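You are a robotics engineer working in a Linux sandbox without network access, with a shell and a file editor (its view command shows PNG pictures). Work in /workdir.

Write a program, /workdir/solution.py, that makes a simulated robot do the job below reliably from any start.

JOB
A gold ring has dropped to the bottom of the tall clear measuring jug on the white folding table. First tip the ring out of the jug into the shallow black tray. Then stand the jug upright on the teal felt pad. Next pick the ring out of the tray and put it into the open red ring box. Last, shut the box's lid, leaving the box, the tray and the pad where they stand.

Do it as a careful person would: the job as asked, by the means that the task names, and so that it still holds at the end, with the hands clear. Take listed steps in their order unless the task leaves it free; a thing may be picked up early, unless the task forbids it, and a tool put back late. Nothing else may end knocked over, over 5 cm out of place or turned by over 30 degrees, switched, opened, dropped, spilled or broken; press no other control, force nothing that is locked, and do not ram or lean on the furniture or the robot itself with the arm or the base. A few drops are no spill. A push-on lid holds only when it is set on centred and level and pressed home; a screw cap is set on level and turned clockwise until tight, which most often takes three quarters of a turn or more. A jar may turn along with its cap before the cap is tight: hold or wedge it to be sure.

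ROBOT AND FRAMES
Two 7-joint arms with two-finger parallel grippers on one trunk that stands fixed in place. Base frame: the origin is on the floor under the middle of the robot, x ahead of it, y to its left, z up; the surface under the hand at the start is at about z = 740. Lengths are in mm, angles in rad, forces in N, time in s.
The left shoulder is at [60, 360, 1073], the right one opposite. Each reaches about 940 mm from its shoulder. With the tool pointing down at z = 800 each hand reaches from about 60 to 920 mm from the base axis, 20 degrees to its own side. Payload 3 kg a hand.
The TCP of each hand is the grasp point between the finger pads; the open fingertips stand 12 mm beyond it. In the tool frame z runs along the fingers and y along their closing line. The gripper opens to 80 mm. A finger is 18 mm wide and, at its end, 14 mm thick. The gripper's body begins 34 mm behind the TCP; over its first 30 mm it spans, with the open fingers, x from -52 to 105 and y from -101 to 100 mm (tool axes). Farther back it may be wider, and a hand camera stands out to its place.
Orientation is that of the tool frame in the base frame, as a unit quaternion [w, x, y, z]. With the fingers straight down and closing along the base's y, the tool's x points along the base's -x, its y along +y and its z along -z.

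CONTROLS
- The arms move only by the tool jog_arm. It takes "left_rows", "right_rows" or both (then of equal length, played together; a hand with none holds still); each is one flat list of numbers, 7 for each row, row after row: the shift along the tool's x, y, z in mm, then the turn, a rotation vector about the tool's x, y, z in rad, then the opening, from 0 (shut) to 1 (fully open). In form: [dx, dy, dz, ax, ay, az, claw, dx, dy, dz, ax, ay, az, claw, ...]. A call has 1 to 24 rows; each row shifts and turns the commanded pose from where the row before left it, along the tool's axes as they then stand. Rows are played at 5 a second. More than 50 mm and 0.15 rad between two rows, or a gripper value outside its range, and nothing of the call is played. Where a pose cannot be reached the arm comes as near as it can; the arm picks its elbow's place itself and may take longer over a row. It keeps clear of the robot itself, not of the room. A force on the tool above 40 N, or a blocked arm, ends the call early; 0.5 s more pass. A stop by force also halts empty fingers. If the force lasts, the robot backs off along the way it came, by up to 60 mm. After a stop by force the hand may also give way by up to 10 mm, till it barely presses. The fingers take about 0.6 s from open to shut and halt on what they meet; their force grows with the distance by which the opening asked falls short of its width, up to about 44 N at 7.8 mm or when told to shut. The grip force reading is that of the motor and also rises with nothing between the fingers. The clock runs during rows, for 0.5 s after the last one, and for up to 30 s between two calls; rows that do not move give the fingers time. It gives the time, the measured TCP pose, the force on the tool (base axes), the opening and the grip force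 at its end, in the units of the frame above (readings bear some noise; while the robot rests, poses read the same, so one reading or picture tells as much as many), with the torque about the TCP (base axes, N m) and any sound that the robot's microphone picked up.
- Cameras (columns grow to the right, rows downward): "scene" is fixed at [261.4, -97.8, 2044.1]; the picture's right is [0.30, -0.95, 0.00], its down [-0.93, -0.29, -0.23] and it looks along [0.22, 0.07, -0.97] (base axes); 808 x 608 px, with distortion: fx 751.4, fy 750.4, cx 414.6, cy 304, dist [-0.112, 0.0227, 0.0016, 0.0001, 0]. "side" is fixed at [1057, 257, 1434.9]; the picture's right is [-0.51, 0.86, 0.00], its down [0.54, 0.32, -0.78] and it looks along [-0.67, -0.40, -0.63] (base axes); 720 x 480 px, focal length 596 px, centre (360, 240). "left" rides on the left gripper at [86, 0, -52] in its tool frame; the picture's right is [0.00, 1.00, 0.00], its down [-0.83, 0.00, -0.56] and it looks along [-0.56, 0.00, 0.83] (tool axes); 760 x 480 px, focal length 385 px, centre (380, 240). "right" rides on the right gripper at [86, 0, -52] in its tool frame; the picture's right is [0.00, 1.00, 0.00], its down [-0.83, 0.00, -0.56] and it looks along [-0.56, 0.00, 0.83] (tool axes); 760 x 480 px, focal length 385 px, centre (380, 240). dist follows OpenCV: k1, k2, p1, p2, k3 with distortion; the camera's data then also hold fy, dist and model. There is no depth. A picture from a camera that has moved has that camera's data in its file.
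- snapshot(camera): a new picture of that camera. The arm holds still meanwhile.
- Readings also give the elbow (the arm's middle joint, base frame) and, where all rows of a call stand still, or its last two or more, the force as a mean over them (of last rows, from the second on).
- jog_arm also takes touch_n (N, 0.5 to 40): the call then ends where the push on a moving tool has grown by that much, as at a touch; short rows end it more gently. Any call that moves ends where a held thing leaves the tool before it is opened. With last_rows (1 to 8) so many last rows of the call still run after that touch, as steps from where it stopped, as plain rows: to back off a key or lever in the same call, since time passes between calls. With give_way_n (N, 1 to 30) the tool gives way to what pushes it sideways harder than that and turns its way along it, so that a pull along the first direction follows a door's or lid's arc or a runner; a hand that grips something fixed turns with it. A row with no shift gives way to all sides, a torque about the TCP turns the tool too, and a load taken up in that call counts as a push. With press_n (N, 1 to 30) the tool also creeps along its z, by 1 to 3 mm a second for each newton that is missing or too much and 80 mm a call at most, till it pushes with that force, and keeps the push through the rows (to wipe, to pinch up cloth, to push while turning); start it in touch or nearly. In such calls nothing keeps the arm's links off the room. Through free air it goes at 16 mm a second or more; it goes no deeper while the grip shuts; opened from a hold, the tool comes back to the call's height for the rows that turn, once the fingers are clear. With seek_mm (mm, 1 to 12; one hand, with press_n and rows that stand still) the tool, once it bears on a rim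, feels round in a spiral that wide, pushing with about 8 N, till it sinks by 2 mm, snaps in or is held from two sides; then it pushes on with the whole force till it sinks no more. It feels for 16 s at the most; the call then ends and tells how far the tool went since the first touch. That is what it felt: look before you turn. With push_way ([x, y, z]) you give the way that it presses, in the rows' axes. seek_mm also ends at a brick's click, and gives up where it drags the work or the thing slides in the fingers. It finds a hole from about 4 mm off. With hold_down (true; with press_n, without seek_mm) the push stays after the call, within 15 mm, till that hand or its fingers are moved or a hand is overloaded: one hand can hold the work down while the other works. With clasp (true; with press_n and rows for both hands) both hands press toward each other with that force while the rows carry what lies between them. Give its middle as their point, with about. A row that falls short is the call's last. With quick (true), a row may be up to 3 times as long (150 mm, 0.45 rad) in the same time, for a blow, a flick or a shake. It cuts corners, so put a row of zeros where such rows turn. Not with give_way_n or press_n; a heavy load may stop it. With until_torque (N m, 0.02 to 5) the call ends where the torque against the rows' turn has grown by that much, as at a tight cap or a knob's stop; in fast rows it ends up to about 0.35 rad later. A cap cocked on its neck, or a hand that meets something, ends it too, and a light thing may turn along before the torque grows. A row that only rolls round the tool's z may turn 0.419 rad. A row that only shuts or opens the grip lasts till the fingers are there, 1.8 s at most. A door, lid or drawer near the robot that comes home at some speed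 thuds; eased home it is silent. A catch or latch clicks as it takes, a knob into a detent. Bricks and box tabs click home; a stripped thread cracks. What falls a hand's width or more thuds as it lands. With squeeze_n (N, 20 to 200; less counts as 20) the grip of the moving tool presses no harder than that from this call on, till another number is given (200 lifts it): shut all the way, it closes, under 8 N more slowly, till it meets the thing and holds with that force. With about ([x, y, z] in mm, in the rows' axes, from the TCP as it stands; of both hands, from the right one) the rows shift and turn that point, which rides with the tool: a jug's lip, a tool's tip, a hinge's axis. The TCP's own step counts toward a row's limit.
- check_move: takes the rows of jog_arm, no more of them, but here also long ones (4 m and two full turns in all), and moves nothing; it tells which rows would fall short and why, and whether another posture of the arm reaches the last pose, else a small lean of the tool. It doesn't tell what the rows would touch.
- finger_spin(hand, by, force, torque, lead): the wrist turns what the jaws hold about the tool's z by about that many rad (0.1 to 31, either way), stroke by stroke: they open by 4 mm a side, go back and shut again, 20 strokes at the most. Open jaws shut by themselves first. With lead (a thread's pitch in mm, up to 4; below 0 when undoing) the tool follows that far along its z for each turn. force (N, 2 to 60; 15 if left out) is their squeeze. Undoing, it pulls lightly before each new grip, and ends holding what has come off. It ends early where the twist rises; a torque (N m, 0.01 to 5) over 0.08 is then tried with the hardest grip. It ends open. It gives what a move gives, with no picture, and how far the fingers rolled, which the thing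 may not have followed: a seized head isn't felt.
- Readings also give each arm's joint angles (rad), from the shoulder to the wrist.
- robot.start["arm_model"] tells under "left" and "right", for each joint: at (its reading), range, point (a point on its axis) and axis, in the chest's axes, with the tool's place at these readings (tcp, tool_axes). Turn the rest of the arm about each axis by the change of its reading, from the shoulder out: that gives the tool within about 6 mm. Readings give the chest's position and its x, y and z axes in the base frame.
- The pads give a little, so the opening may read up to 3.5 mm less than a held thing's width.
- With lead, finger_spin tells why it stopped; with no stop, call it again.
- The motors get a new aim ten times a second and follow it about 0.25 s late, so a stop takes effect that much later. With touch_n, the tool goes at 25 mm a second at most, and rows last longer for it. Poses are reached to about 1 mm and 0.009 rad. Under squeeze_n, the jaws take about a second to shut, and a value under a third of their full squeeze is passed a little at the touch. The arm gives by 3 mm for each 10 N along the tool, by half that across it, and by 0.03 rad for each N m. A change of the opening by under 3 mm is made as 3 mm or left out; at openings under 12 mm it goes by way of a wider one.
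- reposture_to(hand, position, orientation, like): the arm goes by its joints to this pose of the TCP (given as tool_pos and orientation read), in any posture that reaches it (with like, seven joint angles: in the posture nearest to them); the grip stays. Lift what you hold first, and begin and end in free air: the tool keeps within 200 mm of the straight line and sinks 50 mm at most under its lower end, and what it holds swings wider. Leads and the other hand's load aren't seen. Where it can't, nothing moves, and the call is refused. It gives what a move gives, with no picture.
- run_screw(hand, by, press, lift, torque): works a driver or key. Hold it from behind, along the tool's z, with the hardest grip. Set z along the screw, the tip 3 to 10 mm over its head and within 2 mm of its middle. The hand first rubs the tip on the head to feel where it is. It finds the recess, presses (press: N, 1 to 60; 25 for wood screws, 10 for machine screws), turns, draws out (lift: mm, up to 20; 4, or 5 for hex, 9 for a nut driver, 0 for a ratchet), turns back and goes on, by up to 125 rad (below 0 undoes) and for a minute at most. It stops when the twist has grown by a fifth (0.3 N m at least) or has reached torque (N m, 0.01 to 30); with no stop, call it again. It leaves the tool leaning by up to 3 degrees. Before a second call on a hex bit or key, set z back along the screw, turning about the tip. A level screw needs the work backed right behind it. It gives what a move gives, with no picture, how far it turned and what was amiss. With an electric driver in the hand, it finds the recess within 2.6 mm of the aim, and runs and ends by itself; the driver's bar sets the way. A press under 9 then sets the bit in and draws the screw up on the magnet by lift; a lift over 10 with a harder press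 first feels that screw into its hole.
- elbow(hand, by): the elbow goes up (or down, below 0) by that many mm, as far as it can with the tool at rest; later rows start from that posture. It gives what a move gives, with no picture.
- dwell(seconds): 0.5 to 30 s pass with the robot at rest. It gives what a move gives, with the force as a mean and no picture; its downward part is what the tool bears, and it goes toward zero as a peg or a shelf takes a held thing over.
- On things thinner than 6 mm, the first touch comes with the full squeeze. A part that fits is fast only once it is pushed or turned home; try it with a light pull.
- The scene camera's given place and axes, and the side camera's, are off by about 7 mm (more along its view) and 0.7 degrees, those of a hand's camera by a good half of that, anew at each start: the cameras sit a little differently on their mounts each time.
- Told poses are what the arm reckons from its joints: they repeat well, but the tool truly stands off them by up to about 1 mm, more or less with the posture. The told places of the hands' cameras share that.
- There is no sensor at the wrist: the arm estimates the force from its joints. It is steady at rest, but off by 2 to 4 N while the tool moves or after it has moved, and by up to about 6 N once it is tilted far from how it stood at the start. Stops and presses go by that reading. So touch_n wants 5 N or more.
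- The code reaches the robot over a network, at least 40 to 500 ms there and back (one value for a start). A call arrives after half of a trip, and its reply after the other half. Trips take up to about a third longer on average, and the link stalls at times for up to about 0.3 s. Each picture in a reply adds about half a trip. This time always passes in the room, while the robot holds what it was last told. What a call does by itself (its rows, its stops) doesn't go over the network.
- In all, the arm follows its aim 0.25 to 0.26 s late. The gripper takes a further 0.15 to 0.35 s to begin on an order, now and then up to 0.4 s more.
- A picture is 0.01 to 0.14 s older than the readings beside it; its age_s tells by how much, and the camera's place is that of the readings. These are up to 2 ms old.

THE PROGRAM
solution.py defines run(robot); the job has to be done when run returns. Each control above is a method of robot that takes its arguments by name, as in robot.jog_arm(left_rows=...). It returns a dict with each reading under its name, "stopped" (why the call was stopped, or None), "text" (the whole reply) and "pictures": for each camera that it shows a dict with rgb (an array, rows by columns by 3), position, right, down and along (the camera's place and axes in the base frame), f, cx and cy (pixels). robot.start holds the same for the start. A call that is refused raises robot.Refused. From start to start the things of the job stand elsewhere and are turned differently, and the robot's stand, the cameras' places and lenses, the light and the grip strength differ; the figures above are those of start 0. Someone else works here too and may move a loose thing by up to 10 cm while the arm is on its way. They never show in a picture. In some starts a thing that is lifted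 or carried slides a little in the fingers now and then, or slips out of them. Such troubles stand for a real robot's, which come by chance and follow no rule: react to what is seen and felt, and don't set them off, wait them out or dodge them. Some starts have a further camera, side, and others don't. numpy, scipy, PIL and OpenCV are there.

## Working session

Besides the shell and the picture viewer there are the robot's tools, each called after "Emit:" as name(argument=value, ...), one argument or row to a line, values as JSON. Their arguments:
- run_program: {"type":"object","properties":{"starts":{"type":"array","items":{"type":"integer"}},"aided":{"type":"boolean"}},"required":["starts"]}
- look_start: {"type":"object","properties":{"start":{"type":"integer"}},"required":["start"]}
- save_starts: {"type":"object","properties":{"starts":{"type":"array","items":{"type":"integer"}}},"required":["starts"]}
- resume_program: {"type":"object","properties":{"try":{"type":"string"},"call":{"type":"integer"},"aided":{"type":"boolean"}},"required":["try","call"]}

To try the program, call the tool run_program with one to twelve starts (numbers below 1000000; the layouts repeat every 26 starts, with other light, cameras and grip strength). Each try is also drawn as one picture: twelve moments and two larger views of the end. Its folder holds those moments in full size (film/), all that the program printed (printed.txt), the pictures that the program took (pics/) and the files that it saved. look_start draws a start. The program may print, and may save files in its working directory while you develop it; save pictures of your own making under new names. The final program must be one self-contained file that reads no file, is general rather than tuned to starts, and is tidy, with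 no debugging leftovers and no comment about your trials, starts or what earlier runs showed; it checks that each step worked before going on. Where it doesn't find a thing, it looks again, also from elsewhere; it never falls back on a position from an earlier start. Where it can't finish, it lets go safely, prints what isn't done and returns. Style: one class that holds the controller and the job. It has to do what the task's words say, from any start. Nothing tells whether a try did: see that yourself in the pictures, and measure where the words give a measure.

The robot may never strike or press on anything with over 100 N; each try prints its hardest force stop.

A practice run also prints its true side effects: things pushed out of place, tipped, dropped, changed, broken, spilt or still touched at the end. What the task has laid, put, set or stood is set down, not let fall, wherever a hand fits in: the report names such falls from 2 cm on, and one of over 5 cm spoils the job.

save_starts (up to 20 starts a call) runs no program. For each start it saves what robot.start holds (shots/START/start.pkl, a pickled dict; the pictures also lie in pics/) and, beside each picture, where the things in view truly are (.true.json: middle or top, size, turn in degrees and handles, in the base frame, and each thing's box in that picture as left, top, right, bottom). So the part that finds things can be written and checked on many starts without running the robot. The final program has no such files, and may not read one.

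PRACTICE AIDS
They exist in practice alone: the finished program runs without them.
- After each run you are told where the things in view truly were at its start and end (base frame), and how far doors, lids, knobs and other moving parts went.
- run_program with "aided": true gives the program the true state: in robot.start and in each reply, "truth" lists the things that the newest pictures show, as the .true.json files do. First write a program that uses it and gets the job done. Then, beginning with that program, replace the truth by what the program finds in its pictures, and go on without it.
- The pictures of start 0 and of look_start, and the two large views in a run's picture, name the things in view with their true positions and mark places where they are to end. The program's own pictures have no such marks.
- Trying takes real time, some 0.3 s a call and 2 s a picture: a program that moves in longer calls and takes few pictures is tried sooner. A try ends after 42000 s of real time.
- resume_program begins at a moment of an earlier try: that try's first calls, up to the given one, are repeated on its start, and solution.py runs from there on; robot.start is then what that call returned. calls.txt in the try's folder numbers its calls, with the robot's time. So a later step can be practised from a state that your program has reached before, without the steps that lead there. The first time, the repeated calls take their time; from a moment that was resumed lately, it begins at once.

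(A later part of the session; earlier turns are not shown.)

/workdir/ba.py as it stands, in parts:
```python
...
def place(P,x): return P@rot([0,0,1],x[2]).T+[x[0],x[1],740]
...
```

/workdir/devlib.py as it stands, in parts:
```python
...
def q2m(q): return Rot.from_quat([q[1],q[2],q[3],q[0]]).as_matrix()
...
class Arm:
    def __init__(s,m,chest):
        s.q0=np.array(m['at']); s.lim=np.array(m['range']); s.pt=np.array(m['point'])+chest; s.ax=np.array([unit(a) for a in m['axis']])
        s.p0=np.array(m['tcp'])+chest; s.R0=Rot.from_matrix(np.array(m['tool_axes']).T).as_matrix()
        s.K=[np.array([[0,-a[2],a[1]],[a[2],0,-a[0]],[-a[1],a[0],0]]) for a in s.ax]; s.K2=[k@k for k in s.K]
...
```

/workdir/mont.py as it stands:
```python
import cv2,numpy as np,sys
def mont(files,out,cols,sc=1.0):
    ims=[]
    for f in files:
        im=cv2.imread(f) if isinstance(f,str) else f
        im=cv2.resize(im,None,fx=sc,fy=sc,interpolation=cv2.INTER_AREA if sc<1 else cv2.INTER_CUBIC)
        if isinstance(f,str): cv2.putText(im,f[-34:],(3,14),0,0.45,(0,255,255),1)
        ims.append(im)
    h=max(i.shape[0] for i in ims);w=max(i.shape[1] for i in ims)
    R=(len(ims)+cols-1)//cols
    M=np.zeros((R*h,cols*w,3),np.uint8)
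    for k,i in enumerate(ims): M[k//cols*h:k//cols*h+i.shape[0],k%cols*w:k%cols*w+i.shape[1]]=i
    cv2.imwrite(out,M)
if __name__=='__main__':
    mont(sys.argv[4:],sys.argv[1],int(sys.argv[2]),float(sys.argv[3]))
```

Emit:
resume_program(
  try="009_start13",
  call=49,
  aided=true,
)

```text
start 13: the program ran to its end; ended at 118 s after 32 calls; force stops 0; side effects: none; picture: runs/010_start13/film.png
truly, at the start (base frame, mm): measuring jug middle [630.0, 65.0, 800.0], turned -90.0 degrees; parts tray middle [551.0, -292.0, 752.0], turned 81.0 degrees; felt sleeve middle [495.0, 50.0, 743.0], turned -90.0 degrees; ring middle [627.0, 80.0, 748.0], turned -90.0 degrees; ring box middle [802.0, 23.0, 754.0], turned -69.0 degrees; ring box lid middle [844.0, 39.0, 798.0], turned to 100.0 degrees (shut 0.0, open 100.0); suede bag middle [906.0, -191.0, 879.0], turned -150.0 degrees; foundation bottle cap middle [900.0, -45.0, 828.0], turned -90.0 degrees; round bag middle [880.0, -336.0, 829.0], turned -80.0 degrees; foundation bottle middle [900.0, -45.0, 787.0], turned -90.0 degrees; polishing cloth middle [755.0, -463.0, 741.0], its own corners [[683.0, -263.0, 741.0], [700.0, -660.0, 742.0], [818.0, -661.0, 741.0], [801.0, -264.0, 741.0]], 100% lying open
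truly, at the end (base frame, mm): measuring jug middle [495.0, 34.0, 806.0], turned -90.0 degrees; parts tray middle [551.0, -289.0, 752.0], turned 81.0 degrees; felt sleeve middle [495.0, 50.0, 743.0], turned -90.0 degrees; ring middle [799.0, 21.0, 756.0], turned 106.0 degrees; ring box middle [802.0, 23.0, 754.0], turned -69.0 degrees; ring box lid middle [844.0, 39.0, 798.0], turned to 100.0 degrees (shut 0.0, open 100.0); foundation bottle cap middle [900.0, -45.0, 828.0], turned -90.0 degrees; foundation bottle middle [900.0, -45.0, 787.0], turned -90.0 degrees; open wax tin middle [820.0, 115.0, 747.0], turned -90.0 degrees; wax sponge middle [920.0, 125.0, 753.0]; suede bag middle [906.0, -191.0, 879.0], turned -150.0 degrees; perfume bottle cap middle [1020.0, -62.0, 827.0], turned -80.0 degrees; perfume bottle middle [1020.0, -62.0, 785.0], turned -80.0 degrees; powder compact lid middle [1039.0, 30.0, 755.0], turned to -0.0 degrees (shut 0.0, open 115.0); powder compact middle [1040.0, 30.0, 745.0], turned -70.0 degrees; cream pot cap middle [1080.0, -125.0, 782.0], turned -90.0 degrees
truly, parts that move: ring box lid turns from 0 (shut) to 100 (open) degrees: 100 at the start, 100 to 100 on the way, 100 at the end; powder compact lid turns from 0 (shut) to 115 (open) degrees: -0 at the start, -0 to -0 on the way, -0 at the end
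```

```bash
cd /workdir; cut -c1-900 runs/010_start13/log.txt | sed 's/ q \[.*//' ; python3 mont.py v/a.png 3 0.66 runs/010_start13/a[234567].png
```

```text
{'stopped': None, 'text': 'right hand would fall short: row 3, 4 (row 3: joint 2, 7 at its end (1 is at the shoulder); short by 2.0 mm and 2.112 rad; no clear posture reaches the last pose from here)', 'right hand would fall short': 'row 3, 4 (row 3: joint 2, 7 at its end (1 is at the shoulder); short by 2.0 mm and 2.112 rad; no clear posture reaches the last pose from here)', 'pictures': {}}
{'stopped': None, 'text': 'every row is in reach', 'every row is in reach': '', 'pictures': {}}
   T None tray ([552.0, -292.0, 752.0], 81.0, 0) ring ([540.0, -278.0, 748.0], 151.0, 0) box ([802.0, 23.0, 754.0], -69.0, 0) lid ([844.0, 39.0, 798.0], 100.0, None)  None
right at [ 539.8 -277.1  790.3] err 1.0 F [-0.9, -0.5, 1.3] w 29.5
grip 0.0 21.1
right at [ 539.9 -278.4  769.8] err 0.5 F [0.2, -1.1, 1.0] w 0.0
   T 82.0 ring ([540.0, -277.0, 748.0], 151.0, 0) stopped in row 4 (right hand): the force on the tool changed None
STOP stopped in row 4 (right hand): the force on the tool changed by as much as was asked; the commanded pose now lies on the row's line, as far along as the tool got
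right at [ 540.3 -277.7  763.7] err 8.7 F [-0.8, 1.8, 2.0] w 0.0
   T 84.4 tray ([551.0, -289.0, 752.0], 81.0, 0) ring ([537.0, -268.0, 748.0], 149.0, 2)  None
right at [ 540.1 -251.8  763.7] err 1.2 F [-1.3, -1.5, 2.3] w 0.0
   T 85.5 ring ([536.0, -269.0, 748.0], 149.0, 0)  None
right at [ 540.3 -253.8  787.8] err 1.4 F [-0.6, 0.7, -0.1] w 0.0
grip 34.0 0.1
right at [ 536.2 -268.6  785.3] err 0.5 F [-0.6, 2.0, 0.1] w 34.0
right at [ 535.8 -269.2  759.1] err 0.5 F [-0.3, -0.8, 1.8] w 34.0
   T 91.8 ring ([536.0, -269.0, 748.0], 148.0, 0)  None
grip 22.2 27.3
   T 94.0 ring ([537.0, -269.0, 869.0], 148.0, 0)  None
right at [ 536.3 -268.9  880.5] err 0.6 F [-0.9, -2.0, 0.5] w 22.2
   T 98.8 ring ([765.0, 9.0, 889.0], 107.0, 0)  None
right at [764.2   9.  899.8] err 0.6 F [-0.7, -0.2, 0.1] w 22.2
   T None ring ([765.0, 8.0, 888.0], 107.0, 0)  None
   T None ring ([765.0, 8.0, 889.0], 107.0, 0)  None
   T 103.5 ring ([799.0, 22.0, 791.0], 107.0, 8)  None
right at [797.3  21.6 801.7] err 12.7 F [0.4, -1.2, 1.3] w 22.2
   T 105.6 ring ([799.0, 21.0, 785.0], 107.0, 8)  None
right at [797.3  20.6 796.3] err 15.2 F [0.3, -1.2, 0.7] w 22.2
   T 107.1 ring ([799.0, 21.0, 780.0], 106.0, 8)  None
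right at [796.7  20.7 791.2] err 14.4 F [1.1, -1.4, 0.9] w 22.2
   T 108.7 ring ([798.0, 21.0, 776.0], 106.0, 8)  None
right at [796.4  20.3 787.2] err 14.6 F [1.5, -0.9, 0.4] w 22.2
   T 110.2 ring ([798.0, 20.0, 771.0], 106.0, 8)  None
right at [795.9  19.6 782.5] err 14.3 F [1.4, -1.3, 1.3] w 22.2
   T 112.1 ring ([798.0, 20.0, 770.0], 106.0, 8) stopped in row 4 (right hand): the force on the tool changed None
STOP stopped in row 4 (right hand): the force on the tool changed by as much as was asked; the commanded pose now lies on the row's line, as far along as the tool got
right at [796.5  19.7 781.2] err 16.5 F [1.1, -0.9, 1.7] w 22.2
   T 114.2 ring ([799.0, 21.0, 756.0], 106.0, 0)  None
grip 27.2 0.0
right at [783.1  15.9 859.3] err 0.7 F [-0.6, 0.2, -0.8] w 27.2
```

View /workdir/v/a.png

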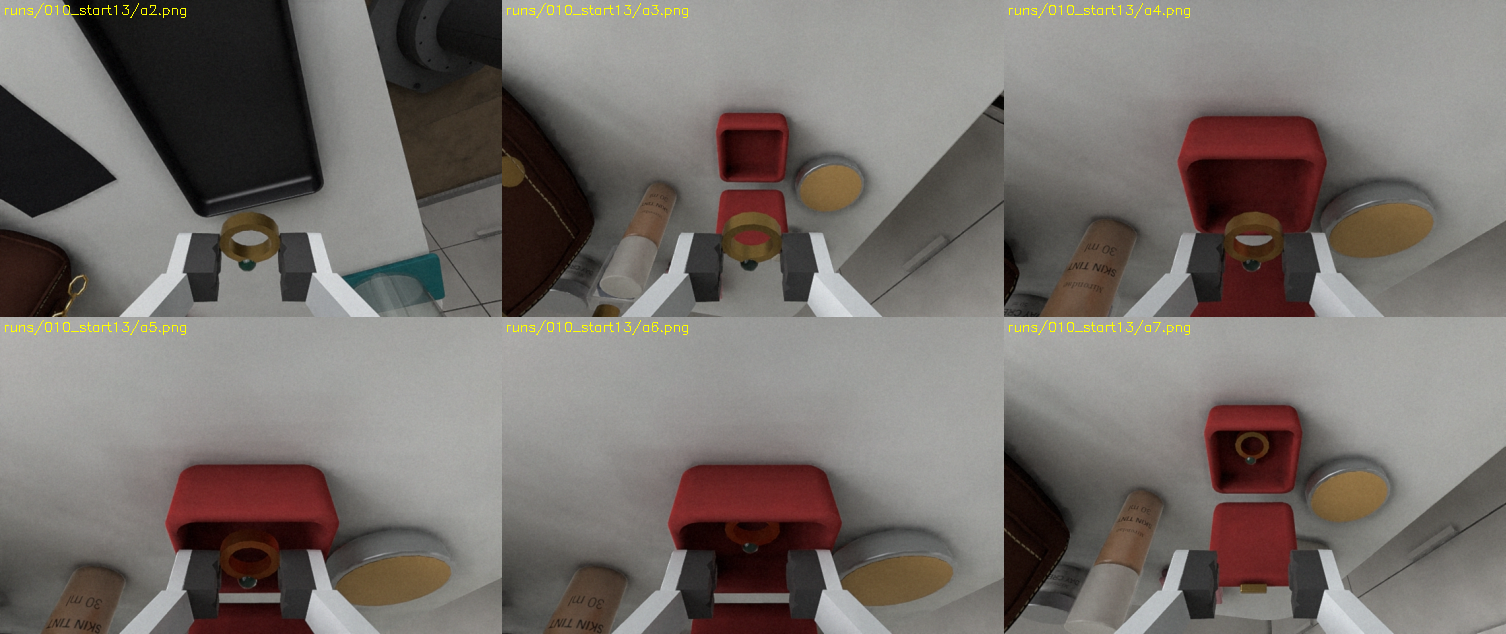

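```bash
cd /workdir
python3 - <<'E'
from devlib import *
np.set_printoptions(precision=3,suppress=True,linewidth=150)
for s in (0,7,21,33):
    d=pickle.load(open(f'shots/{s}/start.pkl','rb'))
    for h in('left','right'):
        v=d['pictures'][h]; R=q2m(d[h+'_orientation']); print(s,h,R.T@(np.array(v['position'])-d[h+'_tool_pos']),R.T@np.array(v['along']),v['f'],v['cx'],v['cy'])
m=d['arm_model']['right']
for k in m: print(k,np.array(m[k]).round(2).tolist())
print(d['chest position'],d['chest axes'],list(d.keys()))
E
```

```text
0 left [ 86.    1.3 -52. ] [-0.562 -0.001  0.827] 385.3 380.0 240.0
0 right [ 87.196   0.274 -51.774] [-0.562 -0.001  0.827] 385.3 380.0 240.0
7 left [ 86.2  -0.9 -51.8] [-0.561  0.     0.828] 385.3 380.0 240.0
7 right [ 86.001  -0.228 -52.1  ] [-0.561 -0.001  0.828] 385.3 380.0 240.0
21 left [ 85.7   1.2 -51.6] [-0.562  0.001  0.827] 385.3 380.0 240.0
21 right [ 86.6   0.5 -52.1] [-0.563  0.002  0.827] 385.3 380.0 240.0
33 left [ 86.096  -1.14  -52.002] [-0.562 -0.     0.827] 385.3 380.0 240.0
33 right [ 86.2  -0.3 -52. ] [-0.563 -0.001  0.826] 385.3 380.0 240.0
at [0.18, 0.07, 0.09, 2.07, -0.01, 1.01, 0.27]
range [[-2.86, 2.86], [-1.73, 1.73], [-2.86, 2.86], [0.1, 3.04], [-2.86, 2.86], [-0.58, 3.12], [-3.65, 2.08]]
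point [[60.0, -360.0, 0.0], [60.0, -360.0, 0.0], [80.6, -356.3, 315.3], [160.0, -334.5, 309.9], [515.8, -236.3, 175.6], [515.8, -236.3, 175.6], [600.7, -212.7, 68.7]]
axis [[0.0, 0.0, 1.0], [-0.18, 0.98, 0.0], [0.07, 0.01, 1.0], [-0.26, 0.96, 0.01], [0.82, 0.23, -0.53], [-0.27, 0.96, -0.0], [0.0, -0.0, -1.0]]Traceback (most recent call last):
  File "<stdin>", line 8, in <module>
numpy._core._exceptions._UFuncOutputCastingError: Cannot cast ufunc 'multiply' output from dtype('float64') to dtype('bool') with casting rule 'same_kind'
```

```bash
cd /workdir; mkdir -p src; cat > src/a_head.py <<'E'
"""Tip a ring from a jug into a tray, stand the jug on its pad, box the ring and shut the box.

Lengths are in mm and angles in rad. A pose is a 4 x 4 matrix in the base frame, a place is
(x, y, yaw) on the table, and a pixel is the complex number column + row * 1j.
"""
import itertools
import math
from types import SimpleNamespace

import cv2
import numpy as np
from scipy.ndimage import maximum_filter
from scipy.optimize import least_squares
from scipy.spatial import cKDTree
from scipy.spatial.transform import Rotation

X, Y, Z = np.eye(3)
DEG = math.pi / 180
HANDS = ("right", "left")
OTHER = {"left": "right", "right": "left"}
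TABLE = 740.0
AREA = (150.0, 1050.0, -650.0, 450.0)

# The things, each in its own frame with z = 0 on the table. The jug's spout, the box's hinge
# and the long sides of tray and pad lie along x.
JUG_RIM, JUG_FOOT, JUG_HEIGHT, HANDLE_WIDTH = 60.0, 47.0, 120.0, 22.0
JUG_LIP = np.array([71.0, 0.0, JUG_HEIGHT])
JUG_HOLD = np.array([-93.0, 0.0, 105.0])
PAD_HALF, PAD_TOP = (75.0, 55.0), 6.5
TRAY_HALF, TRAY_RIM, TRAY_FLOOR = (99.0, 59.0), 24.0, 4.0
BOX_HALF, BOX_RIM, BOX_FLOOR = 30.0, 28.0, 12.0
HINGE = np.array([31.0, 0.0, BOX_RIM])
LID_OPEN, LID_LENGTH, LID_THICK = 100 * DEG, 61.0, 18.0
CLASP_TIP, CLASP_SPAN, CLASP_HALF = 66.7, (2.0, 6.7), 8.0
RING_OUTER, RING_INNER, RING_HEIGHT = 11.6, 7.8, 8.0

# The hand, in the tool frame.
TIP, FINGER_HALF, FINGER_THICK, FULL_OPENING = 12.0, 9.0, 14.0, 80.0
CAMERA = np.array([[0.0, -0.827, -0.5622, 86.0],
                   [1.0, 0.0, 0.0, 0.0],
                   [0.0, -0.5622, 0.827, -52.0],
                   [0.0, 0.0, 0.0, 1.0]])
HAND_BLOCKS = np.array([[(-32, -102, -105), (32, 102, -34)],
                        [(-52, -18, -80), (-27, 18, -44)],
                        [(70, -24, -79), (106, 24, -48)],
                        [(25, -24, -105), (85, 24, -72)],
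                        [(-50, -50, -160), (50, 50, -105)],
                        [(0, -70, -150), (95, 70, -115)]], float)


# ---------------------------------------------------------------------------------- geometry

def frame(position=(0, 0, 0), turn=(0, 0, 0)):
    pose = np.eye(4)
    pose[:3, :3] = cv2.Rodrigues(np.asarray(turn, float))[0]
    pose[:3, 3] = position
    return pose


def spin(turn):
    return frame(turn=turn)


def on_table(place, height=0.0):
    return frame((place[0], place[1], TABLE + height), place[2] * Z)


def pointing_down(yaw, lean=(0, 0, 0)):
    """The tool with its camera on the side opposite to yaw, then turned by the vector lean."""
    return spin(lean) @ spin(yaw * Z) @ spin(math.pi * Y)


def apply(pose, points):
    return np.asarray(points, float) @ pose[:3, :3].T + pose[:3, 3]


def unapply(pose, points):
    return (np.asarray(points, float) - pose[:3, 3]) @ pose[:3, :3]


def heading(angle):
    return np.stack([np.cos(angle), np.sin(angle), np.zeros_like(angle)], -1)


def grid(*axes):
    return np.array(list(itertools.product(*axes)), float)


def between(start, end, share):
    """Poses part of the way from start to end; both are stacks of poses."""
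    turns = Rotation.from_matrix(end[:, :3, :3] @ start[:, :3, :3].transpose(0, 2, 1))
    poses = start + share * (end - start)
    poses[:, :3, :3] = Rotation.from_rotvec(share * turns.as_rotvec()).as_matrix() @ start[:, :3, :3]
    return poses


def apart(start, end):
    """The distance and the angle between poses, or between stacks of them."""
    trace = (start[..., :3, :3] * end[..., :3, :3]).sum((-1, -2))
    return (np.linalg.norm(end[..., :3, 3] - start[..., :3, 3], axis=-1),
            np.arccos(np.clip((trace - 1) / 2, -1, 1)))


def rounded(half, radius, height):
    """The corner points of a level rectangle with round corners, anticlockwise."""
    angles = np.repeat(np.arange(4), 4) * math.pi / 2 + np.tile(np.arange(4), 4) * math.pi / 6
    corners = np.repeat([(1, 1), (-1, 1), (-1, -1), (1, -1)], 4, 0) * np.subtract(half, radius)
    return np.c_[corners, np.full(16, height)] + radius * heading(angles)


def slab(half, radius, bottom, top, bevel_below, bevel_above):
    """The corner points of a block with round corners and rounded edges below and above."""
    layers = []
    for angle in (0, math.pi / 4, math.pi / 2):
        for height, bevel, inward in ((bottom, bevel_below, 1), (top, bevel_above, -1)):
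            inset = bevel * (1 - math.cos(angle))
            layers.append(rounded(np.subtract(half, inset), radius - inset,
                                  height + inward * bevel * (1 - math.sin(angle))))
    return np.vstack(layers)


def strokes(corners, spacing, closed=True):
    """Evenly spread points along a line through the corners, and the line's direction at each."""
    corners = np.vstack([corners, corners[:1]]) if closed else np.asarray(corners, float)
    legs = np.diff(corners, axis=0)
    lengths = np.linalg.norm(legs, axis=1) + 1e-9
    ends = np.cumsum(lengths)
    along = np.arange(spacing / 2, ends[-1], spacing)
    leg = np.searchsorted(ends, along)
    directions = legs[leg] / lengths[leg, None]
    return corners[leg + 1] - directions * (ends[leg] - along)[:, None], directions


def circle(radius, height, start=0.0, end=2 * math.pi):
    return radius * heading(np.linspace(start, end, 48)) + height * Z


def lid_frame(angle):
    """In this frame the lid reaches from its hinge along -x and is thick along z."""
    return frame(HINGE, angle * Y)


def solids(kind, lid=LID_OPEN):
    """The convex parts that make up the look of pad, tray or box."""
    if kind == "pad":
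        return [slab(PAD_HALF, 7.7, 0, 6.8, 3, 3)]
    if kind == "tray":
        return [slab(TRAY_HALF, 10.5, 0, 23.5, 6.5, 0)]
    shell = slab((29.4, 29.8), 7.5, 1.7, 16.5, 5.2, 5.9) - 32.1 * X
    return [slab((29.9, 29.9), 7.9, 0, 27.5, 5.3, 1), apply(lid_frame(lid), shell)]


def jug_lines():
    """The rim with its spout, and both sides of the handle."""
    lines = [np.vstack([JUG_LIP, circle(JUG_RIM, JUG_HEIGHT, 28 * DEG, 332 * DEG), JUG_LIP])]
    for side in (-HANDLE_WIDTH / 2, HANDLE_WIDTH / 2):
        lines.append([(-62, side, 108), (-82, side, 108), (-92, side, 103), (-96, side, 92)])
    return lines


def finger_blocks(opening):
    """The tip and the wider root of each finger, as lowest and highest corners."""
    inner = opening / 2
    blocks = np.array([[(-FINGER_HALF, inner, -6), (FINGER_HALF, inner + FINGER_THICK, TIP)],
                       [(-11, inner, -34), (11, inner + 25, -8)]])
    return np.vstack([blocks, np.sort(blocks * (1, -1, 1), axis=1)])
E
cat > src/b_vision.py <<'E'


# ------------------------------------------------------------------------------------ vision

def project(view, points):
    local = unapply(view.pose, points)
    depth = np.maximum(local[..., 2], 1e-3)
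    return (local[..., 0] + 1j * local[..., 1]) / depth * view.focus + view.centre


def sample(image, pixels):
    """The image's values at a 2-d array of pixels, and zero outside of it."""
    where = np.clip(np.dstack([pixels.real, pixels.imag]), -9, 9999).astype(np.float32)
    if np.iscomplexobj(image):
        return cv2.remap(image[..., None].view(np.float32), where, None, cv2.INTER_LINEAR) @ (1, 1j)
    return cv2.remap(image, where, None, cv2.INTER_LINEAR)


def polygon(pixels):
    return np.c_[pixels.real, pixels.imag].astype(np.float32)


def make_view(picture, tool, opening, mount):
    """A hand camera's picture with its white balanced, its pose, and the part free of fingers."""
    rgb = picture["rgb"].astype(np.float32)
    view = SimpleNamespace(pose=tool @ mount, focus=picture["f"],
                           centre=complex(picture["cx"] - 0.5, picture["cy"] - 0.5))
    covered = np.zeros(rgb.shape[:2], np.uint8)
    for block in finger_blocks(opening):
        corners = project(view, apply(tool, grid(*(block + [[-1.5], [1.5]]).T)))
        cv2.fillConvexPoly(covered, cv2.convexHull(polygon(corners)).astype(np.int32), 1)
    view.free = 1 - covered.astype(np.float32)
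    colours = rgb[::4, ::4][covered[::4, ::4] == 0]
    light = colours.min(1)
    white = np.median(colours[light >= 0.8 * np.percentile(light, 95)], axis=0)
    view.rgb = rgb / np.maximum(white, 1)
    return view


def calibrate(picture, opening):
    """The camera's pose on the hand, from where it shows the dark tips of the open fingers."""
    view = make_view(picture, np.eye(4), opening, CAMERA)
    grey = cv2.GaussianBlur(picture["rgb"].astype(np.float32).mean(2), (0, 0), 0.7)
    seams = []
    for side in (-1, 1):
        seams.append((side, grid([8.8], [side * (opening / 2 + 9.4)], np.linspace(-3, 8, 12))))
        seams.append((side, grid(np.linspace(-7, 7, 12), [side * (opening / 2 + 8.55)], [-4.93])))
    points = np.vstack([seam for _, seam in seams])

    def pixels(error):
        view.pose = frame(error[:3]) @ frame(CAMERA[:3, 3], error[3:]) @ frame(-CAMERA[:3, 3]) @ CAMERA
        return project(view, points)

    normals = []
    for (side, _), line in zip(seams, pixels(np.zeros(6)).reshape(4, -1)):
        normal = 1j * (line[-1] - line[0]) / abs(line[-1] - line[0])
        normals += [normal * np.sign(normal.real) * side] * len(line)
    normals = np.array(normals)
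    spread = np.repeat([3.0, 0.004], 3)
    shifts = grid(*[np.arange(-9, 9.1, 1.0)] * 3)
    lines = np.array([pixels(np.r_[shift, 0, 0, 0]) for shift in shifts])
    dark = np.log(grey + 20)
    step = np.minimum(sample(dark, lines + 3 * normals) - sample(dark, lines - 3 * normals), 0.5)
    error = np.r_[shifts[np.argmax(step.mean(1) - 3e-4 * (shifts ** 2).sum(1))], 0, 0, 0]
    for reach in (6, 4):
        offsets = np.arange(-reach, reach + 0.1, 0.25)
        profile = sample(grey, pixels(error)[:, None] + normals[:, None] * offsets)
        rise = profile[:, 4:] - profile[:, :-4]
        rise = np.maximum(rise - 0.6 * rise.max(1, keepdims=True), 0) + 1e-9
        edges = pixels(error) + normals * (rise @ offsets[2:-2]) / rise.sum(1)
        error = least_squares(lambda e: np.r_[((pixels(e) - edges) / normals).real / 2, e / spread],
                              error, x_scale=spread, loss="soft_l1").x
    pixels(error)
    return view.pose


def plan_points(area, step, height):
    """A level grid of points with x down its rows and y along its columns."""
    xs, ys = np.meshgrid(np.arange(area[0], area[1], step), np.arange(area[2], area[3], step),
                         indexing="ij")
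    return np.dstack([xs, ys, np.full_like(xs, height)])


def peaks(score, window, count):
    tops = np.argwhere(score == maximum_filter(score, window))
    return [tuple(top) for top in tops[np.argsort(-score[tuple(tops.T)])[:count]]]


def tint(view, kind):
    """A one-channel picture in which the thing stands out."""
    red, green, blue = np.moveaxis(view.rgb, 2, 0)
    if kind == "pad":
        return np.minimum(green, blue) - red
    if kind == "box":
        return red - green - 2 * np.abs(green - blue)
    if kind == "ring":
        return np.minimum(red - blue, 2 * (green - blue))
    return -0.4 * np.log(view.rgb.mean(2) + 0.1)


def edge_field(image, free, blur, kind):
    """Edge directions as complex numbers of size up to 1. Clear glass has no darker side, so for
    the jug their angles are doubled, and much fainter edges count."""
    smooth = cv2.GaussianBlur(image, (0, 0), blur)
    slope = (cv2.Sobel(smooth, -1, 1, 0) + 1j * cv2.Sobel(smooth, -1, 0, 1)) * (blur / 8)
    size = np.abs(slope) + 1e-9
    if kind == "jug":
        return (free * slope ** 2 / (size * (size + 0.003))).astype(np.complex64)
    return (free * slope / (size + 0.02)).astype(np.complex64)


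def outline(view, kind, place, lid):
    """Points and directions, in the thing's frame, of the edges that the view should show."""
    if kind == "jug":
        lines = [strokes(line, spacing, False) for line, spacing in zip(jug_lines(), (4, 1.5, 1.5))]
        return [np.vstack(part) for part in zip(*lines)]
    pose = on_table(place)
    parts = solids(kind, lid)
    shown = [polygon(project(view, apply(pose, part))) for part in parts]
    hulls = [cv2.convexHull(corners, returnPoints=False)[:, 0] for corners in shown]
    lines = []
    for index, part in enumerate(parts):
        points, directions = strokes(part[hulls[index]], 4)
        bare = np.ones(len(points), bool)
        if len(parts) == 2:
            cover = shown[1 - index][hulls[1 - index]]
            bare = np.array([cv2.pointPolygonTest(cover, pixel, True) < -2
                             for pixel in polygon(project(view, apply(pose, points))).tolist()])
        lines.append((points[bare], directions[bare]))
    return [np.vstack(part) for part in zip(*lines)]


def agreement(view, field, kind, places, lid):
    """How well the picture's edges bear out the thing at each of some neighbouring places."""
    points, directions = outline(view, kind, places.mean(0), lid)
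    poses = np.array([on_table(place) for place in places])

    def pixels(local):
        return project(view, local @ poses[:, :3, :3].transpose(0, 2, 1) + poses[:, None, :3, 3])

    here = pixels(points)
    inward = 1j * (pixels(points + directions) - here)
    inward /= np.abs(inward) + 1e-9
    return (sample(field, here) * inward.conj() ** (2 if kind == "jug" else 1)).real.mean(1)


def guesses(view, kind, image):
    """Rough places at which the picture, seen as a plan, has an outline like the thing's top."""
    top, step, yaws, count = {
        "jug": (circle(JUG_RIM, JUG_HEIGHT), 2.0, [0.0], 3),
        "pad": (rounded(PAD_HALF, 8, 5), 4.0, np.arange(0, 180, 7.5) * DEG, 2),
        "tray": (rounded(TRAY_HALF, 10, 18), 4.0, np.arange(0, 180, 5) * DEG, 5),
        "box": (rounded((BOX_HALF, BOX_HALF), 8, 22), 4.0, np.arange(0, 90, 15) * DEG, 3)}[kind]
    plan = plan_points(AREA, step, TABLE + top[0, 2])
    pixels = project(view, plan)
    free = cv2.erode(sample(view.free, pixels), np.ones((7, 7)))
    field = edge_field(sample(cv2.GaussianBlur(image, (0, 0), 0.8), pixels), free, 1.0, kind)
    points, directions = strokes(top, step)
    reach = int(np.linalg.norm(points[:, :2], axis=1).max() / step) + 2
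    scores = []
    for yaw in yaws:
        cells = np.round(apply(spin(yaw * Z), points)[:, :2] / step).astype(int) + reach
        inward = apply(spin((yaw + math.pi / 2) * Z), directions) @ (1j, 1, 0)
        kernel = np.zeros((2 * reach + 1,) * 2, np.complex64)
        kernel[tuple(cells.T)] = inward ** (2 if kind == "jug" else 1)
        scores.append(sum(cv2.filter2D(part(field).copy(), -1, part(kernel).copy(),
                                       borderType=cv2.BORDER_CONSTANT) for part in (np.real, np.imag)))
    scores = np.array(scores)
    return [np.r_[plan[cell][:2], yaws[scores.argmax(0)[cell]]]
            for cell in peaks(scores.max(0), int(40 / step), count)]


def refine(view, kind, image, starts, lid):
    """From the best of some starting places, the place that fits best, and how well it does."""
    pixel = np.linalg.norm(on_table(starts[0])[:3, 3] - view.pose[:3, 3]) / view.focus
    size = {"box": 45.0, "jug": 70.0}.get(kind, 100.0)
    for step in (3.0, 1.2, 0.4):
        blur = max(step / pixel, 1.0)
        field = edge_field(image, view.free, min(blur, 1.5) if kind == "jug" else blur, kind)
        moves = grid(*[np.arange(-2, 3) * step] * 3) / (1, 1, size)
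        scores = np.array([agreement(view, field, kind, start + moves, lid) for start in starts])
        start, move = np.unravel_index(scores.argmax(), scores.shape)
        starts = [starts[start] + moves[move]]
    return scores.max(), starts[0]


def find_thing(view, kind, lid=LID_OPEN):
    """The score (0 to 1) and the place of the best match for jug, pad, tray or box."""
    image = tint(view, kind)
    turns = np.arange(0, 360, {"jug": 15, "box": 15}.get(kind, 360)) * DEG
    return max((refine(view, kind, image, guess + np.outer(turns, Z), lid)
                for guess in guesses(view, kind, image)), key=lambda match: match[0])
E
cat > mk.sh <<'E'
cd /workdir; cat src/*.py > job.py
E
sh mk.sh
cat > tv.py <<'E'
import sys,glob,pickle,time; from job import *
KN={'jug':'measuring jug','pad':'felt sleeve','tray':'parts tray','box':'ring box'}
def tplace(T,k):
    t=T[KN[k]]; y=t['yaw']*DEG; c=np.array(t['centre'][:2])
    if k=='jug': return np.r_[c-15*heading(y)[:2],y+math.pi]
    return np.r_[c,y+(0 if k=='tray' else math.pi/2)]
def perr(p,t,k):
    per=math.pi*(1 if k in('pad','tray') else 2); return p[0]-t[0],p[1]-t[1],((p[2]-t[2]+per/2)%per-per/2)/DEG
def T4(pR):
    T=np.eye(4);T[:3,3]=pR[0];T[:3,:3]=pR[1];return T
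if __name__=='__main__':
  for r in sorted(glob.glob('runs/008_*')):
    for h,L in(('left','L'),('right','R')):
        M=None
        for f in sorted(glob.glob(f'{r}/{L}?.pkl'))[:4]:
            d=pickle.load(open(f,'rb'))
            if M is None: t=time.time(); M=calibrate(d,d[h+'_w']); print('cal',(M-CAMERA)[:3,3].round(1),round(time.time()-t,2))
            v=make_view(d,T4(d[h+'_pose']),d[h+'_w'],M); out=[]; t=time.time()
            for k in KN:
                s,p=find_thing(v,k); e=perr(p,tplace(d['truth'],k),k); out.append(f'{k} {s:.2f} '+('%4.1f %4.1f %4.1f'%e if abs(e[0])+abs(e[1])<30 else '      --      '))
            print(f[-8:-4],*out,round(time.time()-t,1),sep=' | ')
E
python3 tv.py
```

```text
cal [-2.1 -0.3  5.5] 0.24
0/L0 | jug 0.64 -0.8  0.2  1.3 | pad 0.79 -1.4 -0.8  0.0 | tray 0.82 -0.2 -1.6 -0.4 | box 0.49 -2.2 -0.8 -0.0 | 1.2
0/L1 | jug 0.58  0.0 -0.2 -0.3 | pad 0.47 -1.0 -0.2  0.0 | tray 0.33       --       | box 0.20       --       | 1.2
0/L2 | jug 0.37       --       | pad 0.50 -0.6  0.2  0.2 | tray 0.33 -0.4 10.8 -7.8 | box 0.48 -2.8  2.4  0.5 | 1.2
0/L3 | jug 0.41 -0.8 -4.2 -4.6 | pad 0.33 -0.8 -0.4 -0.1 | tray 0.25       --       | box 0.76 -2.8 -0.4 -0.5 | 1.2
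cal [ 0.6  0.7 -2.8] 0.22
0/R0 | jug 0.43       --       | pad 0.77  1.4 -1.2  0.5 | tray 0.77  2.8 -1.0  0.1 | box 0.79  2.0 -0.4 -0.0 | 1.2
0/R1 | jug 0.36       --       | pad 0.48  0.8 -1.0  0.2 | tray 0.72  2.0 -1.6 -0.2 | box 0.17       --       | 1.1
0/R2 | jug 0.33       --       | pad 0.17       --       | tray 0.74  2.0  0.0 -0.3 | box 0.62  0.2  0.8 -0.8 | 1.2
0/R3 | jug 0.29       --       | pad 0.35  1.2  1.4 -1.6 | tray 0.75  0.8  1.8 -0.2 | box 0.32       --       | 1.2
cal [-2.6 -0.1 -0.7] 0.23
4/L0 | jug 0.66  0.0  0.0  1.5 | pad 0.78 -0.2 -0.2 -0.2 | tray 0.81  0.2 -1.6 -0.0 | box 0.66  0.2 -1.2  0.0 | 1.2
4/L1 | jug 0.61  0.0 -0.6 -0.3 | pad 0.47 -0.6 -0.2 -0.2 | tray 0.30       --       | box 0.17 -0.2 -0.2 -176.7 | 1.2
4/L2 | jug 0.29       --       | pad 0.33 -0.6 -1.2 -0.2 | tray 0.30       --       | box 0.30       --       | 1.2
4/L3 | jug 0.38       --       | pad 0.25       --       | tray 0.29       --       | box 0.65 -1.8 -0.8  0.5 | 1.1
cal [ 1.  -1.9 -0.3] 0.22
4/R0 | jug 0.44       --       | pad 0.78  0.4 -0.2  0.0 | tray 0.81  1.0  1.6 -0.3 | box 0.35  0.4 -0.2 -179.7 | 1.1
4/R1 | jug 0.33       --       | pad 0.18       --       | tray 0.78  1.4 -1.0 -0.3 | box 0.13       --       | 1.2
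4/R2 | jug 0.36       --       | pad 0.16       --       | tray 0.68  0.6  0.8 -0.3 | box 0.15       --       | 1.2
4/R3 | jug 0.29       --       | pad 0.10       --       | tray 0.81 -0.8  1.2 -0.3 | box 0.14       --       | 1.2
cal [-2.2 -0.3  4.8] 0.23
8/L0 | jug 0.63  0.6 -0.2  1.3 | pad 0.79  1.2 -0.8 -0.2 | tray 0.83  1.2 -2.0 -0.6 | box 0.42  8.2 -6.6 -164.5 | 1.1
8/L1 | jug 0.58  0.0 -0.2  0.0 | pad 0.47 -0.2 -0.8  0.2 | tray 0.33       --       | box 0.18       --       | 1.2
8/L2 | jug 0.33       --       | pad 0.51  0.0 -0.4 -0.2 | tray 0.32  1.2  9.8 -4.6 | box 0.26       --       | 1.2
8/L3 | jug 0.43       --       | pad 0.33  0.6 -0.2 -0.1 | tray 0.35       --       | box 0.52       --       | 1.2
cal [-3.   1.8 -1.5] 0.24
8/R0 | jug 0.45       --       | pad 0.78 -1.0 -3.8 -0.5 | tray 0.73 -1.2 -1.0 -0.7 | box 0.20       --       | 1.2
8/R1 | jug 0.34       --       | pad 0.37  0.8 -1.8 -0.9 | tray 0.75 -0.4 -2.8 -0.6 | box 0.17       --       | 1.2
8/R2 | jug 0.34       --       | pad 0.16       --       | tray 0.61  1.8  0.6 -0.8 | box 0.20       --       | 1.2
8/R3 | jug 0.33       --       | pad 0.28  3.4 -4.0 -0.2 | tray 0.70  2.2 -0.4 -0.8 | box 0.19       --       | 1.3
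```

```bash
cd /workdir; grep 'err 1[2-6]' runs/010_start13/log.txt | cut -c1-200 | head -3
cat > src/d_arm.py <<'E'


# ------------------------------------------------------------------------ arms and clearance

def make_arm(model, chest):
    points = apply(chest, model["point"])
    axes = np.array(model["axis"]) @ chest[:3, :3].T
    axes /= np.linalg.norm(axes, axis=1, keepdims=True)
    twists = np.zeros((7, 4, 4))
    twists[:, :3, :3] = np.cross(np.eye(3), axes[:, None])
    twists[:, :3, 3] = np.cross(points, axes)
    tool = frame(model["tcp"], Rotation.from_matrix(np.transpose(model["tool_axes"])).as_rotvec())
    limits = np.array(model["range"], float)
    limits[3, 0] = max(limits[3, 0], 0.65)  # short of a straight elbow
    return SimpleNamespace(zero=np.array(model["at"]), limits=limits, points=points, axes=axes,
                           twists=twists, tool=chest @ tool)


def forward(arm, joints):
    """For a stack of postures: the tool's poses, and each joint's point and axis."""
    motion = np.tile(np.eye(4), (len(joints), 1, 1))
    points, axes = [], []
    for index, twist in enumerate(arm.twists):
        points.append(motion[:, :3, :3] @ arm.points[index] + motion[:, :3, 3])
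        axes.append(motion[:, :3, :3] @ arm.axes[index])
        angle = (joints[:, index] - arm.zero[index])[:, None, None]
        motion = motion @ (np.eye(4) + np.sin(angle) * twist + (1 - np.cos(angle)) * (twist @ twist))
    return motion @ arm.tool, np.stack(points, 1), np.stack(axes, 1)


def inverse(arm, goals, joints, rounds):
    """Postures for the goals, found from those given, and their slack: the angle left to the
    nearest joint limit, or -1 where the goal is out of reach."""
    low, high = arm.limits.T
    for _ in range(rounds):
        tools, points, axes = forward(arm, joints)
        turns = Rotation.from_matrix(goals[:, :3, :3] @ tools[:, :3, :3].transpose(0, 2, 1))
        miss = np.c_[(goals - tools)[:, :3, 3] / 300, turns.as_rotvec()][..., None]
        rates = np.dstack([np.cross(axes, tools[:, None, :3, 3] - points) / 300, axes])
        jacobian = rates.transpose(0, 2, 1)
        ease = 0.1 * (np.maximum(low + 0.5 - joints, 0) - np.maximum(joints - high + 0.5, 0))
        ease[:, 2] -= 0.03 * joints[:, 2]
        pull = np.linalg.solve(jacobian @ rates + 1e-3 * np.eye(6), miss - jacobian @ ease[..., None])
        step = ease + (rates @ pull)[..., 0]
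        joints = np.clip(joints + step / np.maximum(np.abs(step).max(1, keepdims=True) / 0.4, 1), low, high)
    distance, angle = apart(forward(arm, joints)[0], goals)
    slack = np.minimum(joints - low, high - joints).min(1)
    return joints, np.where((distance < 4) & (angle < 0.02), slack, -1.0)


def postures(arm, goals):
    """Elbow-up postures for the goals, and their slack."""
    joints = np.tile([0.0, 0.4, 0.0, 1.8, 0.0, 0.9, 0.0], (len(goals), 1))
    outward = goals[:, :3, 3] - 200 * goals[:, :3, 2] - arm.points[0]
    joints[:, 0] = np.arctan2(outward[:, 1], outward[:, 0])
    relative = forward(arm, joints)[0][:, :3, :3].transpose(0, 2, 1) @ goals[:, :3, :3]
    roll = np.arctan2(relative[:, 1, 0] - relative[:, 0, 1], relative[:, 0, 0] + relative[:, 1, 1])
    middle = arm.limits[6].mean()
    joints[:, 6] = (roll - middle + math.pi) % (2 * math.pi) - math.pi + middle
    return inverse(arm, goals, joints, 25)


def follow(arm, joints, paths):
    """The postures along a stack of paths, each begun in its own posture, and the least slack."""
    trail, slack = [joints], np.full(len(paths), np.inf)
    for start, end in zip(paths.transpose(1, 0, 2, 3), paths.transpose(1, 0, 2, 3)[1:]):
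        distance, angle = apart(start, end)
        steps = int(max(distance.max() / 60, angle.max() / 0.35)) + 1
        for step in range(1, steps + 1):
            joints, left = inverse(arm, between(start, end, step / steps), joints, 4)
            trail.append(joints)
            slack = np.minimum(slack, left)
    return np.stack(trail, 1), slack


def arm_balls(tools, points):
    """Balls (x, y, z, radius) that fill forearm and wrist, for a stack of postures."""
    flange = tools[:, :3, 3] - 170 * tools[:, :3, 2]
    wrist = tools[:, :3, 3] - 260 * tools[:, :3, 2]
    forearm = [points[:, 3] + share * (points[:, 4] - points[:, 3]) for share in np.linspace(0, 1, 6)]
    centres = np.stack(forearm + [(points[:, 4] + wrist) / 2, wrist, flange], 1)
    return np.dstack([centres, np.full(centres.shape[:2], 65.0)])


def balls(points, radius):
    return np.c_[points, np.full(len(points), radius)]


def thing_balls(kind, place, lid):
    """Small balls along the edges by which a thing could be struck."""
    if kind == "jug":
        lines = jug_lines() + [circle(radius, height) for radius, height in ((52, 45), (56, 85))]
        lines.append([(-96, 0, 92), (-96, 0, 25)])
        return balls(apply(on_table(place), np.vstack([strokes(line, 10, False)[0] for line in lines])), 5)
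    if kind == "tray":
        lines = [rounded(np.subtract(TRAY_HALF, 1), 9, TRAY_RIM - 1)]
    else:
        lines = [rounded((BOX_HALF - 2, BOX_HALF - 2), 4, BOX_RIM - 2)]
        for thick in (2, LID_THICK - 2):
            lines.append(apply(lid_frame(lid), rounded((28, 28), 2, thick) - (LID_LENGTH - 30) * X))
        lines.append(apply(lid_frame(lid), grid([2 - CLASP_TIP], [-6, 6], [4.5])))
    return balls(apply(on_table(place), np.vstack([strokes(line, 4)[0] for line in lines])), 2)


def block_gap(points, block):
    outside = np.abs(points - block.mean(0)) - (block[1] - block[0]) / 2
    return np.linalg.norm(np.maximum(outside, 0), axis=-1) + np.minimum(outside.max(-1), 0)


def jug_gap(points):
    height = points[..., 2]
    radius = JUG_FOOT + (JUG_RIM - JUG_FOOT) * np.clip(height / JUG_HEIGHT, 0, 1)
    outside = np.stack([np.hypot(points[..., 0], points[..., 1]) - radius, -height, height - JUG_HEIGHT], -1)
    return np.linalg.norm(np.maximum(outside, 0), axis=-1) + np.minimum(outside.max(-1), 0)


def clearance(arm, trail, obstacles, opening, hold):
    """The least gap to the obstacles and the table for each posture. Gaps at the fingers and at
    a held jug count threefold, as these have to come close to things."""
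    tools, points, _ = forward(arm, trail)
    corners = np.vstack([grid(*block.T) for block in HAND_BLOCKS])
    gaps = np.minimum((tools[:, 2, :3] @ corners.T).min(1) + tools[:, 2, 3] - TABLE - PAD_TOP, 50)
    links = arm_balls(tools, points)
    for radius in np.unique(obstacles[:, 3]):
        tree = cKDTree(obstacles[obstacles[:, 3] == radius, :3])
        gaps = np.minimum(gaps, (tree.query(links[..., :3], distance_upper_bound=250)[0] - links[..., 3]).min(1) - radius)
    for first in range(0, len(tools), 200):
        some = tools[first:first + 200]
        local = (obstacles[:, :3] - some[:, None, :3, 3]) @ some[:, :3, :3]
        which, ball = np.nonzero((local ** 2).sum(-1) < (240 + obstacles[:, 3]) ** 2)
        near, radius = local[which, ball], obstacles[ball, 3]
        found = [block_gap(near, block) - radius for block in HAND_BLOCKS]
        found += [3 * (block_gap(near, block) - radius) for block in finger_blocks(opening)]
        if hold is not None:
            found.append(3 * (jug_gap(apply(hold, near)) - radius))
        np.minimum.at(gaps, first + which, np.min(found, 0))
    return gaps
E
cat > src/e_paths.py <<'E'


# ------------------------------------------------------------------------------------- paths

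def raised(pose, height):
    return frame(height * Z) @ pose


def backed(pose, distance):
    return pose @ frame(-distance * Z)


def leans(*angles):
    """No lean, and each of the angles toward eight sides, as rotation vectors."""
    return [np.zeros(3)] + [angle * DEG * heading(side * math.pi / 4) for angle in angles for side in range(8)]


def aimed(target, distance, yaw, lean):
    """A tool pose whose camera looks down and shows the target above the fingers."""
    camera = spin(lean) @ spin(yaw * Z) @ spin(math.pi * (X + Y) / math.sqrt(2))
    camera[:3, 3] = target - distance * camera[:3, :3] @ (0, -0.13, 1)
    return camera @ np.linalg.inv(CAMERA)


def tilted(spot, yaw, tilt, height):
    """The jug tilted with its lip over the spot and its lowest point this high over the table."""
    lip = height + max(JUG_HEIGHT * math.cos(tilt) - (JUG_LIP[0] - JUG_FOOT) * math.sin(tilt), 0)
    return on_table((spot[0], spot[1], yaw), lip) @ spin(tilt * Y) @ frame(-JUG_LIP)


def pour_path(tray, yaw, lift):
    """The jug's poses from where its hand's camera sees the tray to the steepest tilt."""
    along = np.abs(heading(yaw - tray[2])[:2]) + 1e-6
    behind = np.clip(min(TRAY_HALF / along) - 45, 0, 30)
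    spot = tray[:2] - behind * heading(yaw)[:2]
    stages = ((45, max(lift, 50)), (75, 42), (88, 28), (98, 16), (108, 11), (120, 11))
    return [tilted(spot, yaw, tilt * DEG, height) for tilt, height in stages]


def lowest_tip(tool, opening):
    """The lowest corner or edge middle of the fingertips, from the TCP in base axes."""
    side = opening / 2 + FINGER_THICK
    corners = grid([-FINGER_HALF, FINGER_HALF], [-side, side], [TIP]) @ tool[:3, :3].T
    return corners[corners[:, 2] < corners[:, 2].min() + 0.5].mean(0)


def lid_path(tool, start):
    """Poses of the shut fingers, in the box's frame, that roll the lid from start to nearly shut.

    A push from behind would slide the light box. So the fingertips bear down on the lid's top,
    which holds the box on the table, and move as far as the point that they touch.
    """
    across = np.arange(-24, 25, 1.0)
    skin = np.vstack([grid([-CLASP_TIP], across[np.abs(across) <= CLASP_HALF], np.linspace(*CLASP_SPAN, 5)),
                      grid([-LID_LENGTH], across, np.arange(0, LID_THICK, 1.0)),
                      grid(np.arange(-LID_LENGTH, -30, 1.0), across, [LID_THICK])])
    pose = tool.copy()
    face = grid([-FINGER_HALF, FINGER_HALF], [-FINGER_THICK, FINGER_THICK], [TIP]) @ tool[:3, :3].T
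    summit = apply(lid_frame(start), skin)
    pose[:3, 3] = (summit[summit[:, 2].argmax(), 0] - face[:, 0].min() - 6,
                   -0.6 * lowest_tip(tool, 0)[1] - 0.4 * face[:, 1].mean(), 0)
    angles = np.arange(start, 11 * DEG, -4 * DEG)
    path = []
    for angle in angles:
        points = apply(lid_frame(angle), skin)
        local = unapply(pose, points)
        rise = (local[:, 2] - TIP) / pose[2, 2]
        under = (np.abs(local[:, :2] - np.outer(rise, pose[2, :2])) <= (FINGER_HALF, FINGER_THICK)).all(1)
        if not under.any():
            break
        touch = np.argmax(np.where(under, rise, -np.inf))
        preload = np.interp(angle, (65 * DEG, 82 * DEG), (0, 2))
        path.append(raised(pose, rise[touch] - preload))
        pose[0, 3] -= (points[touch, 2] - HINGE[2]) * 4 * DEG
    return path
E
cat > t_ik.py <<'E'
from tv import *
import kin
np.set_printoptions(precision=2,suppress=True,linewidth=150)
def arms(s):
    d=pickle.load(open(f'shots/{s}/start.pkl','rb'))
    chest=frame(d['chest position'],Rotation.from_matrix(np.transpose(d['chest axes'])).as_rotvec())
    return {h:make_arm(d['arm_model'][h],chest) for h in HANDS},d
if __name__=='__main__':
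  A,d=arms(13); a=A['right']
  print(forward(a,np.array([d['right_joint angles']]))[0][0],d['right_tool_pos'])
  G=np.array([frame(p)@pointing_down(y) for p,y in [((540,-277,756),62*DEG),((540,-277,756),-118*DEG),((380,-560,1150),0),((700,0,780),3.0),((800,23,780),0)]])
  t=time.time(); print(*postures(a,G),time.time()-t)
  print(postures(a,np.array([aimed(np.array([x,y,740.]),480,0,np.zeros(3)) for x,y in((470,-230),(590,-230),(530,-120))])))
  print(postures(A['left'],np.array([aimed(np.array([x,y,740.]),480,0,np.zeros(3)) for x,y in((470,130),(590,130),(530,20))])))
  for l in (0,-20,20):
    t=time.time();P=lid_path(pointing_down(math.pi/2,l*DEG*Y),LID_OPEN); print(len(P),time.time()-t); print(np.array([p[:3,3] for p in P[::3]]).T)
E
sh mk.sh; python3 t_ik.py
```

```text
right at [797.3  21.6 801.7] err 12.7 F [0.4, -1.2, 1.3] w 22.2 q [0.461, 1.429, 0.075, 0.457, -0.094, 1.121, 0.134] t 103.5
right at [797.3  20.6 796.3] err 15.2 F [0.3, -1.2, 0.7] w 22.2 q [0.466, 1.408, 0.044, 0.511, -0.063, 1.086, 0.129] t 105.6
right at [796.7  20.7 791.2] err 14.4 F [1.1, -1.4, 0.9] w 22.2 q [0.471, 1.415, 0.024, 0.511, -0.04, 1.079, 0.124] t 107.1
[[  -1.      0.     -0.    574.18]
 [   0.      1.      0.   -189.09]
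 [   0.      0.     -1.   1046.97]
 [   0.      0.      0.      1.  ]] [574.0, -189.0, 1047.0]
[[ 0.17  0.49  0.    2.39  0.    0.26 -0.91]
 [ 0.47  0.51 -0.23  2.38  0.41  0.29  1.93]
 [-0.56 -0.57  0.    2.42  0.    1.29 -0.56]
 [ 0.51  0.97  0.    1.34  0.    0.83 -2.49]
 [ 0.48  1.56 -0.    0.65  0.    1.39  0.48]] [ 0.64  0.15  0.61  0.69 -1.  ] 0.006204128265380859
(array([[0.18, 0.32, 0.02, 1.46, 0.12, 1.95, 0.21],
       [0.15, 1.12, 0.13, 0.65, 0.03, 2.56, 0.26],
       [0.3 , 0.75, 0.05, 0.77, 0.19, 2.17, 0.4 ]]), array([ 0.81, -1.  ,  0.12]))
(array([[0.16, 0.43, 0.24, 1.32, 0.14, 1.96, 0.42],
       [0.37, 1.6 , 0.19, 0.65, 0.08, 3.12, 0.48],
       [0.4 , 1.13, 0.35, 0.65, 0.04, 2.49, 0.66]]), array([ 0.67, -1.  , -1.  ]))
23 0.004016399383544922
[[ 52.55  38.73  24.71  11.01  -1.93 -13.93 -24.47 -33.09]
 [ -0.    -0.    -0.    -0.    -0.    -0.    -0.    -0.  ]
 [103.34 104.89 105.05 102.89  99.15  93.    84.53  74.12]]
23 0.0034646987915039062
[[ 47.6   33.78  19.86   6.35  -6.43 -17.74 -28.28 -36.9 ]
 [ -0.    -0.    -0.    -0.    -0.    -0.    -0.    -0.  ]
 [105.22 106.63 105.79 103.13  96.86  88.83  80.25  69.71]]
23 0.003459453582763672
[[ 55.81  42.09  28.33  15.03   2.1   -9.89 -20.44 -29.06]
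 [ -0.    -0.    -0.    -0.    -0.    -0.    -0.    -0.  ]
 [100.88 103.22 104.98 105.45 101.93  95.86  87.49  77.36]]
```

```bash
cd /workdir; cat > t_ik2.py <<'E'
from t_ik import *
A,d=arms(13)
for h,L in (('left',[(400,130,1220,15),(550,130,1220,15),(470,10,1220,15)]),('right',[(400,-230,1220,15),(550,-230,1220,15),(480,-110,1220,15),(560,-200,1300,34),(550,-50,1290,34),(650,-130,1260,34)])):
    G=np.array([aimed(np.array(l[:3],float),0,0,-l[3]*DEG*Y) for l in L]); q,s=postures(A[h],G); print(np.c_[q,s,G[:,:3,3]])
E
python3 t_ik2.py
```

```text
[[   0.11   -0.11    0.32    1.96    0.17    1.59    0.41    1.07  464.1   130.   1142.6 ]
 [   0.17    0.36    0.23    1.36    0.05    1.73    0.4     0.71  614.1   130.   1142.6 ]
 [   0.21    0.31    0.44    1.48    0.07    1.66    0.64    0.83  534.1    10.   1142.6 ]]
[[   0.25   -0.21    0.01    2.08    0.09    1.6     0.25    0.96  464.1  -230.   1142.6 ]
 [   0.19    0.26    0.01    1.5     0.07    1.71    0.2     0.85  614.1  -230.   1142.6 ]
 [   0.4     0.15    0.02    1.65    0.13    1.65    0.42    1.    544.1  -110.   1142.6 ]
 [   0.27    0.18    0.      1.39    0.      1.58    0.27    0.74  645.81 -200.   1247.69]
 [   0.49    0.36    0.      1.15    0.      1.63    0.49    0.5   635.81  -50.   1237.69]
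 [   0.33    0.68    0.      0.72    0.      1.75    0.33    0.07  735.81 -130.   1207.69]]
```

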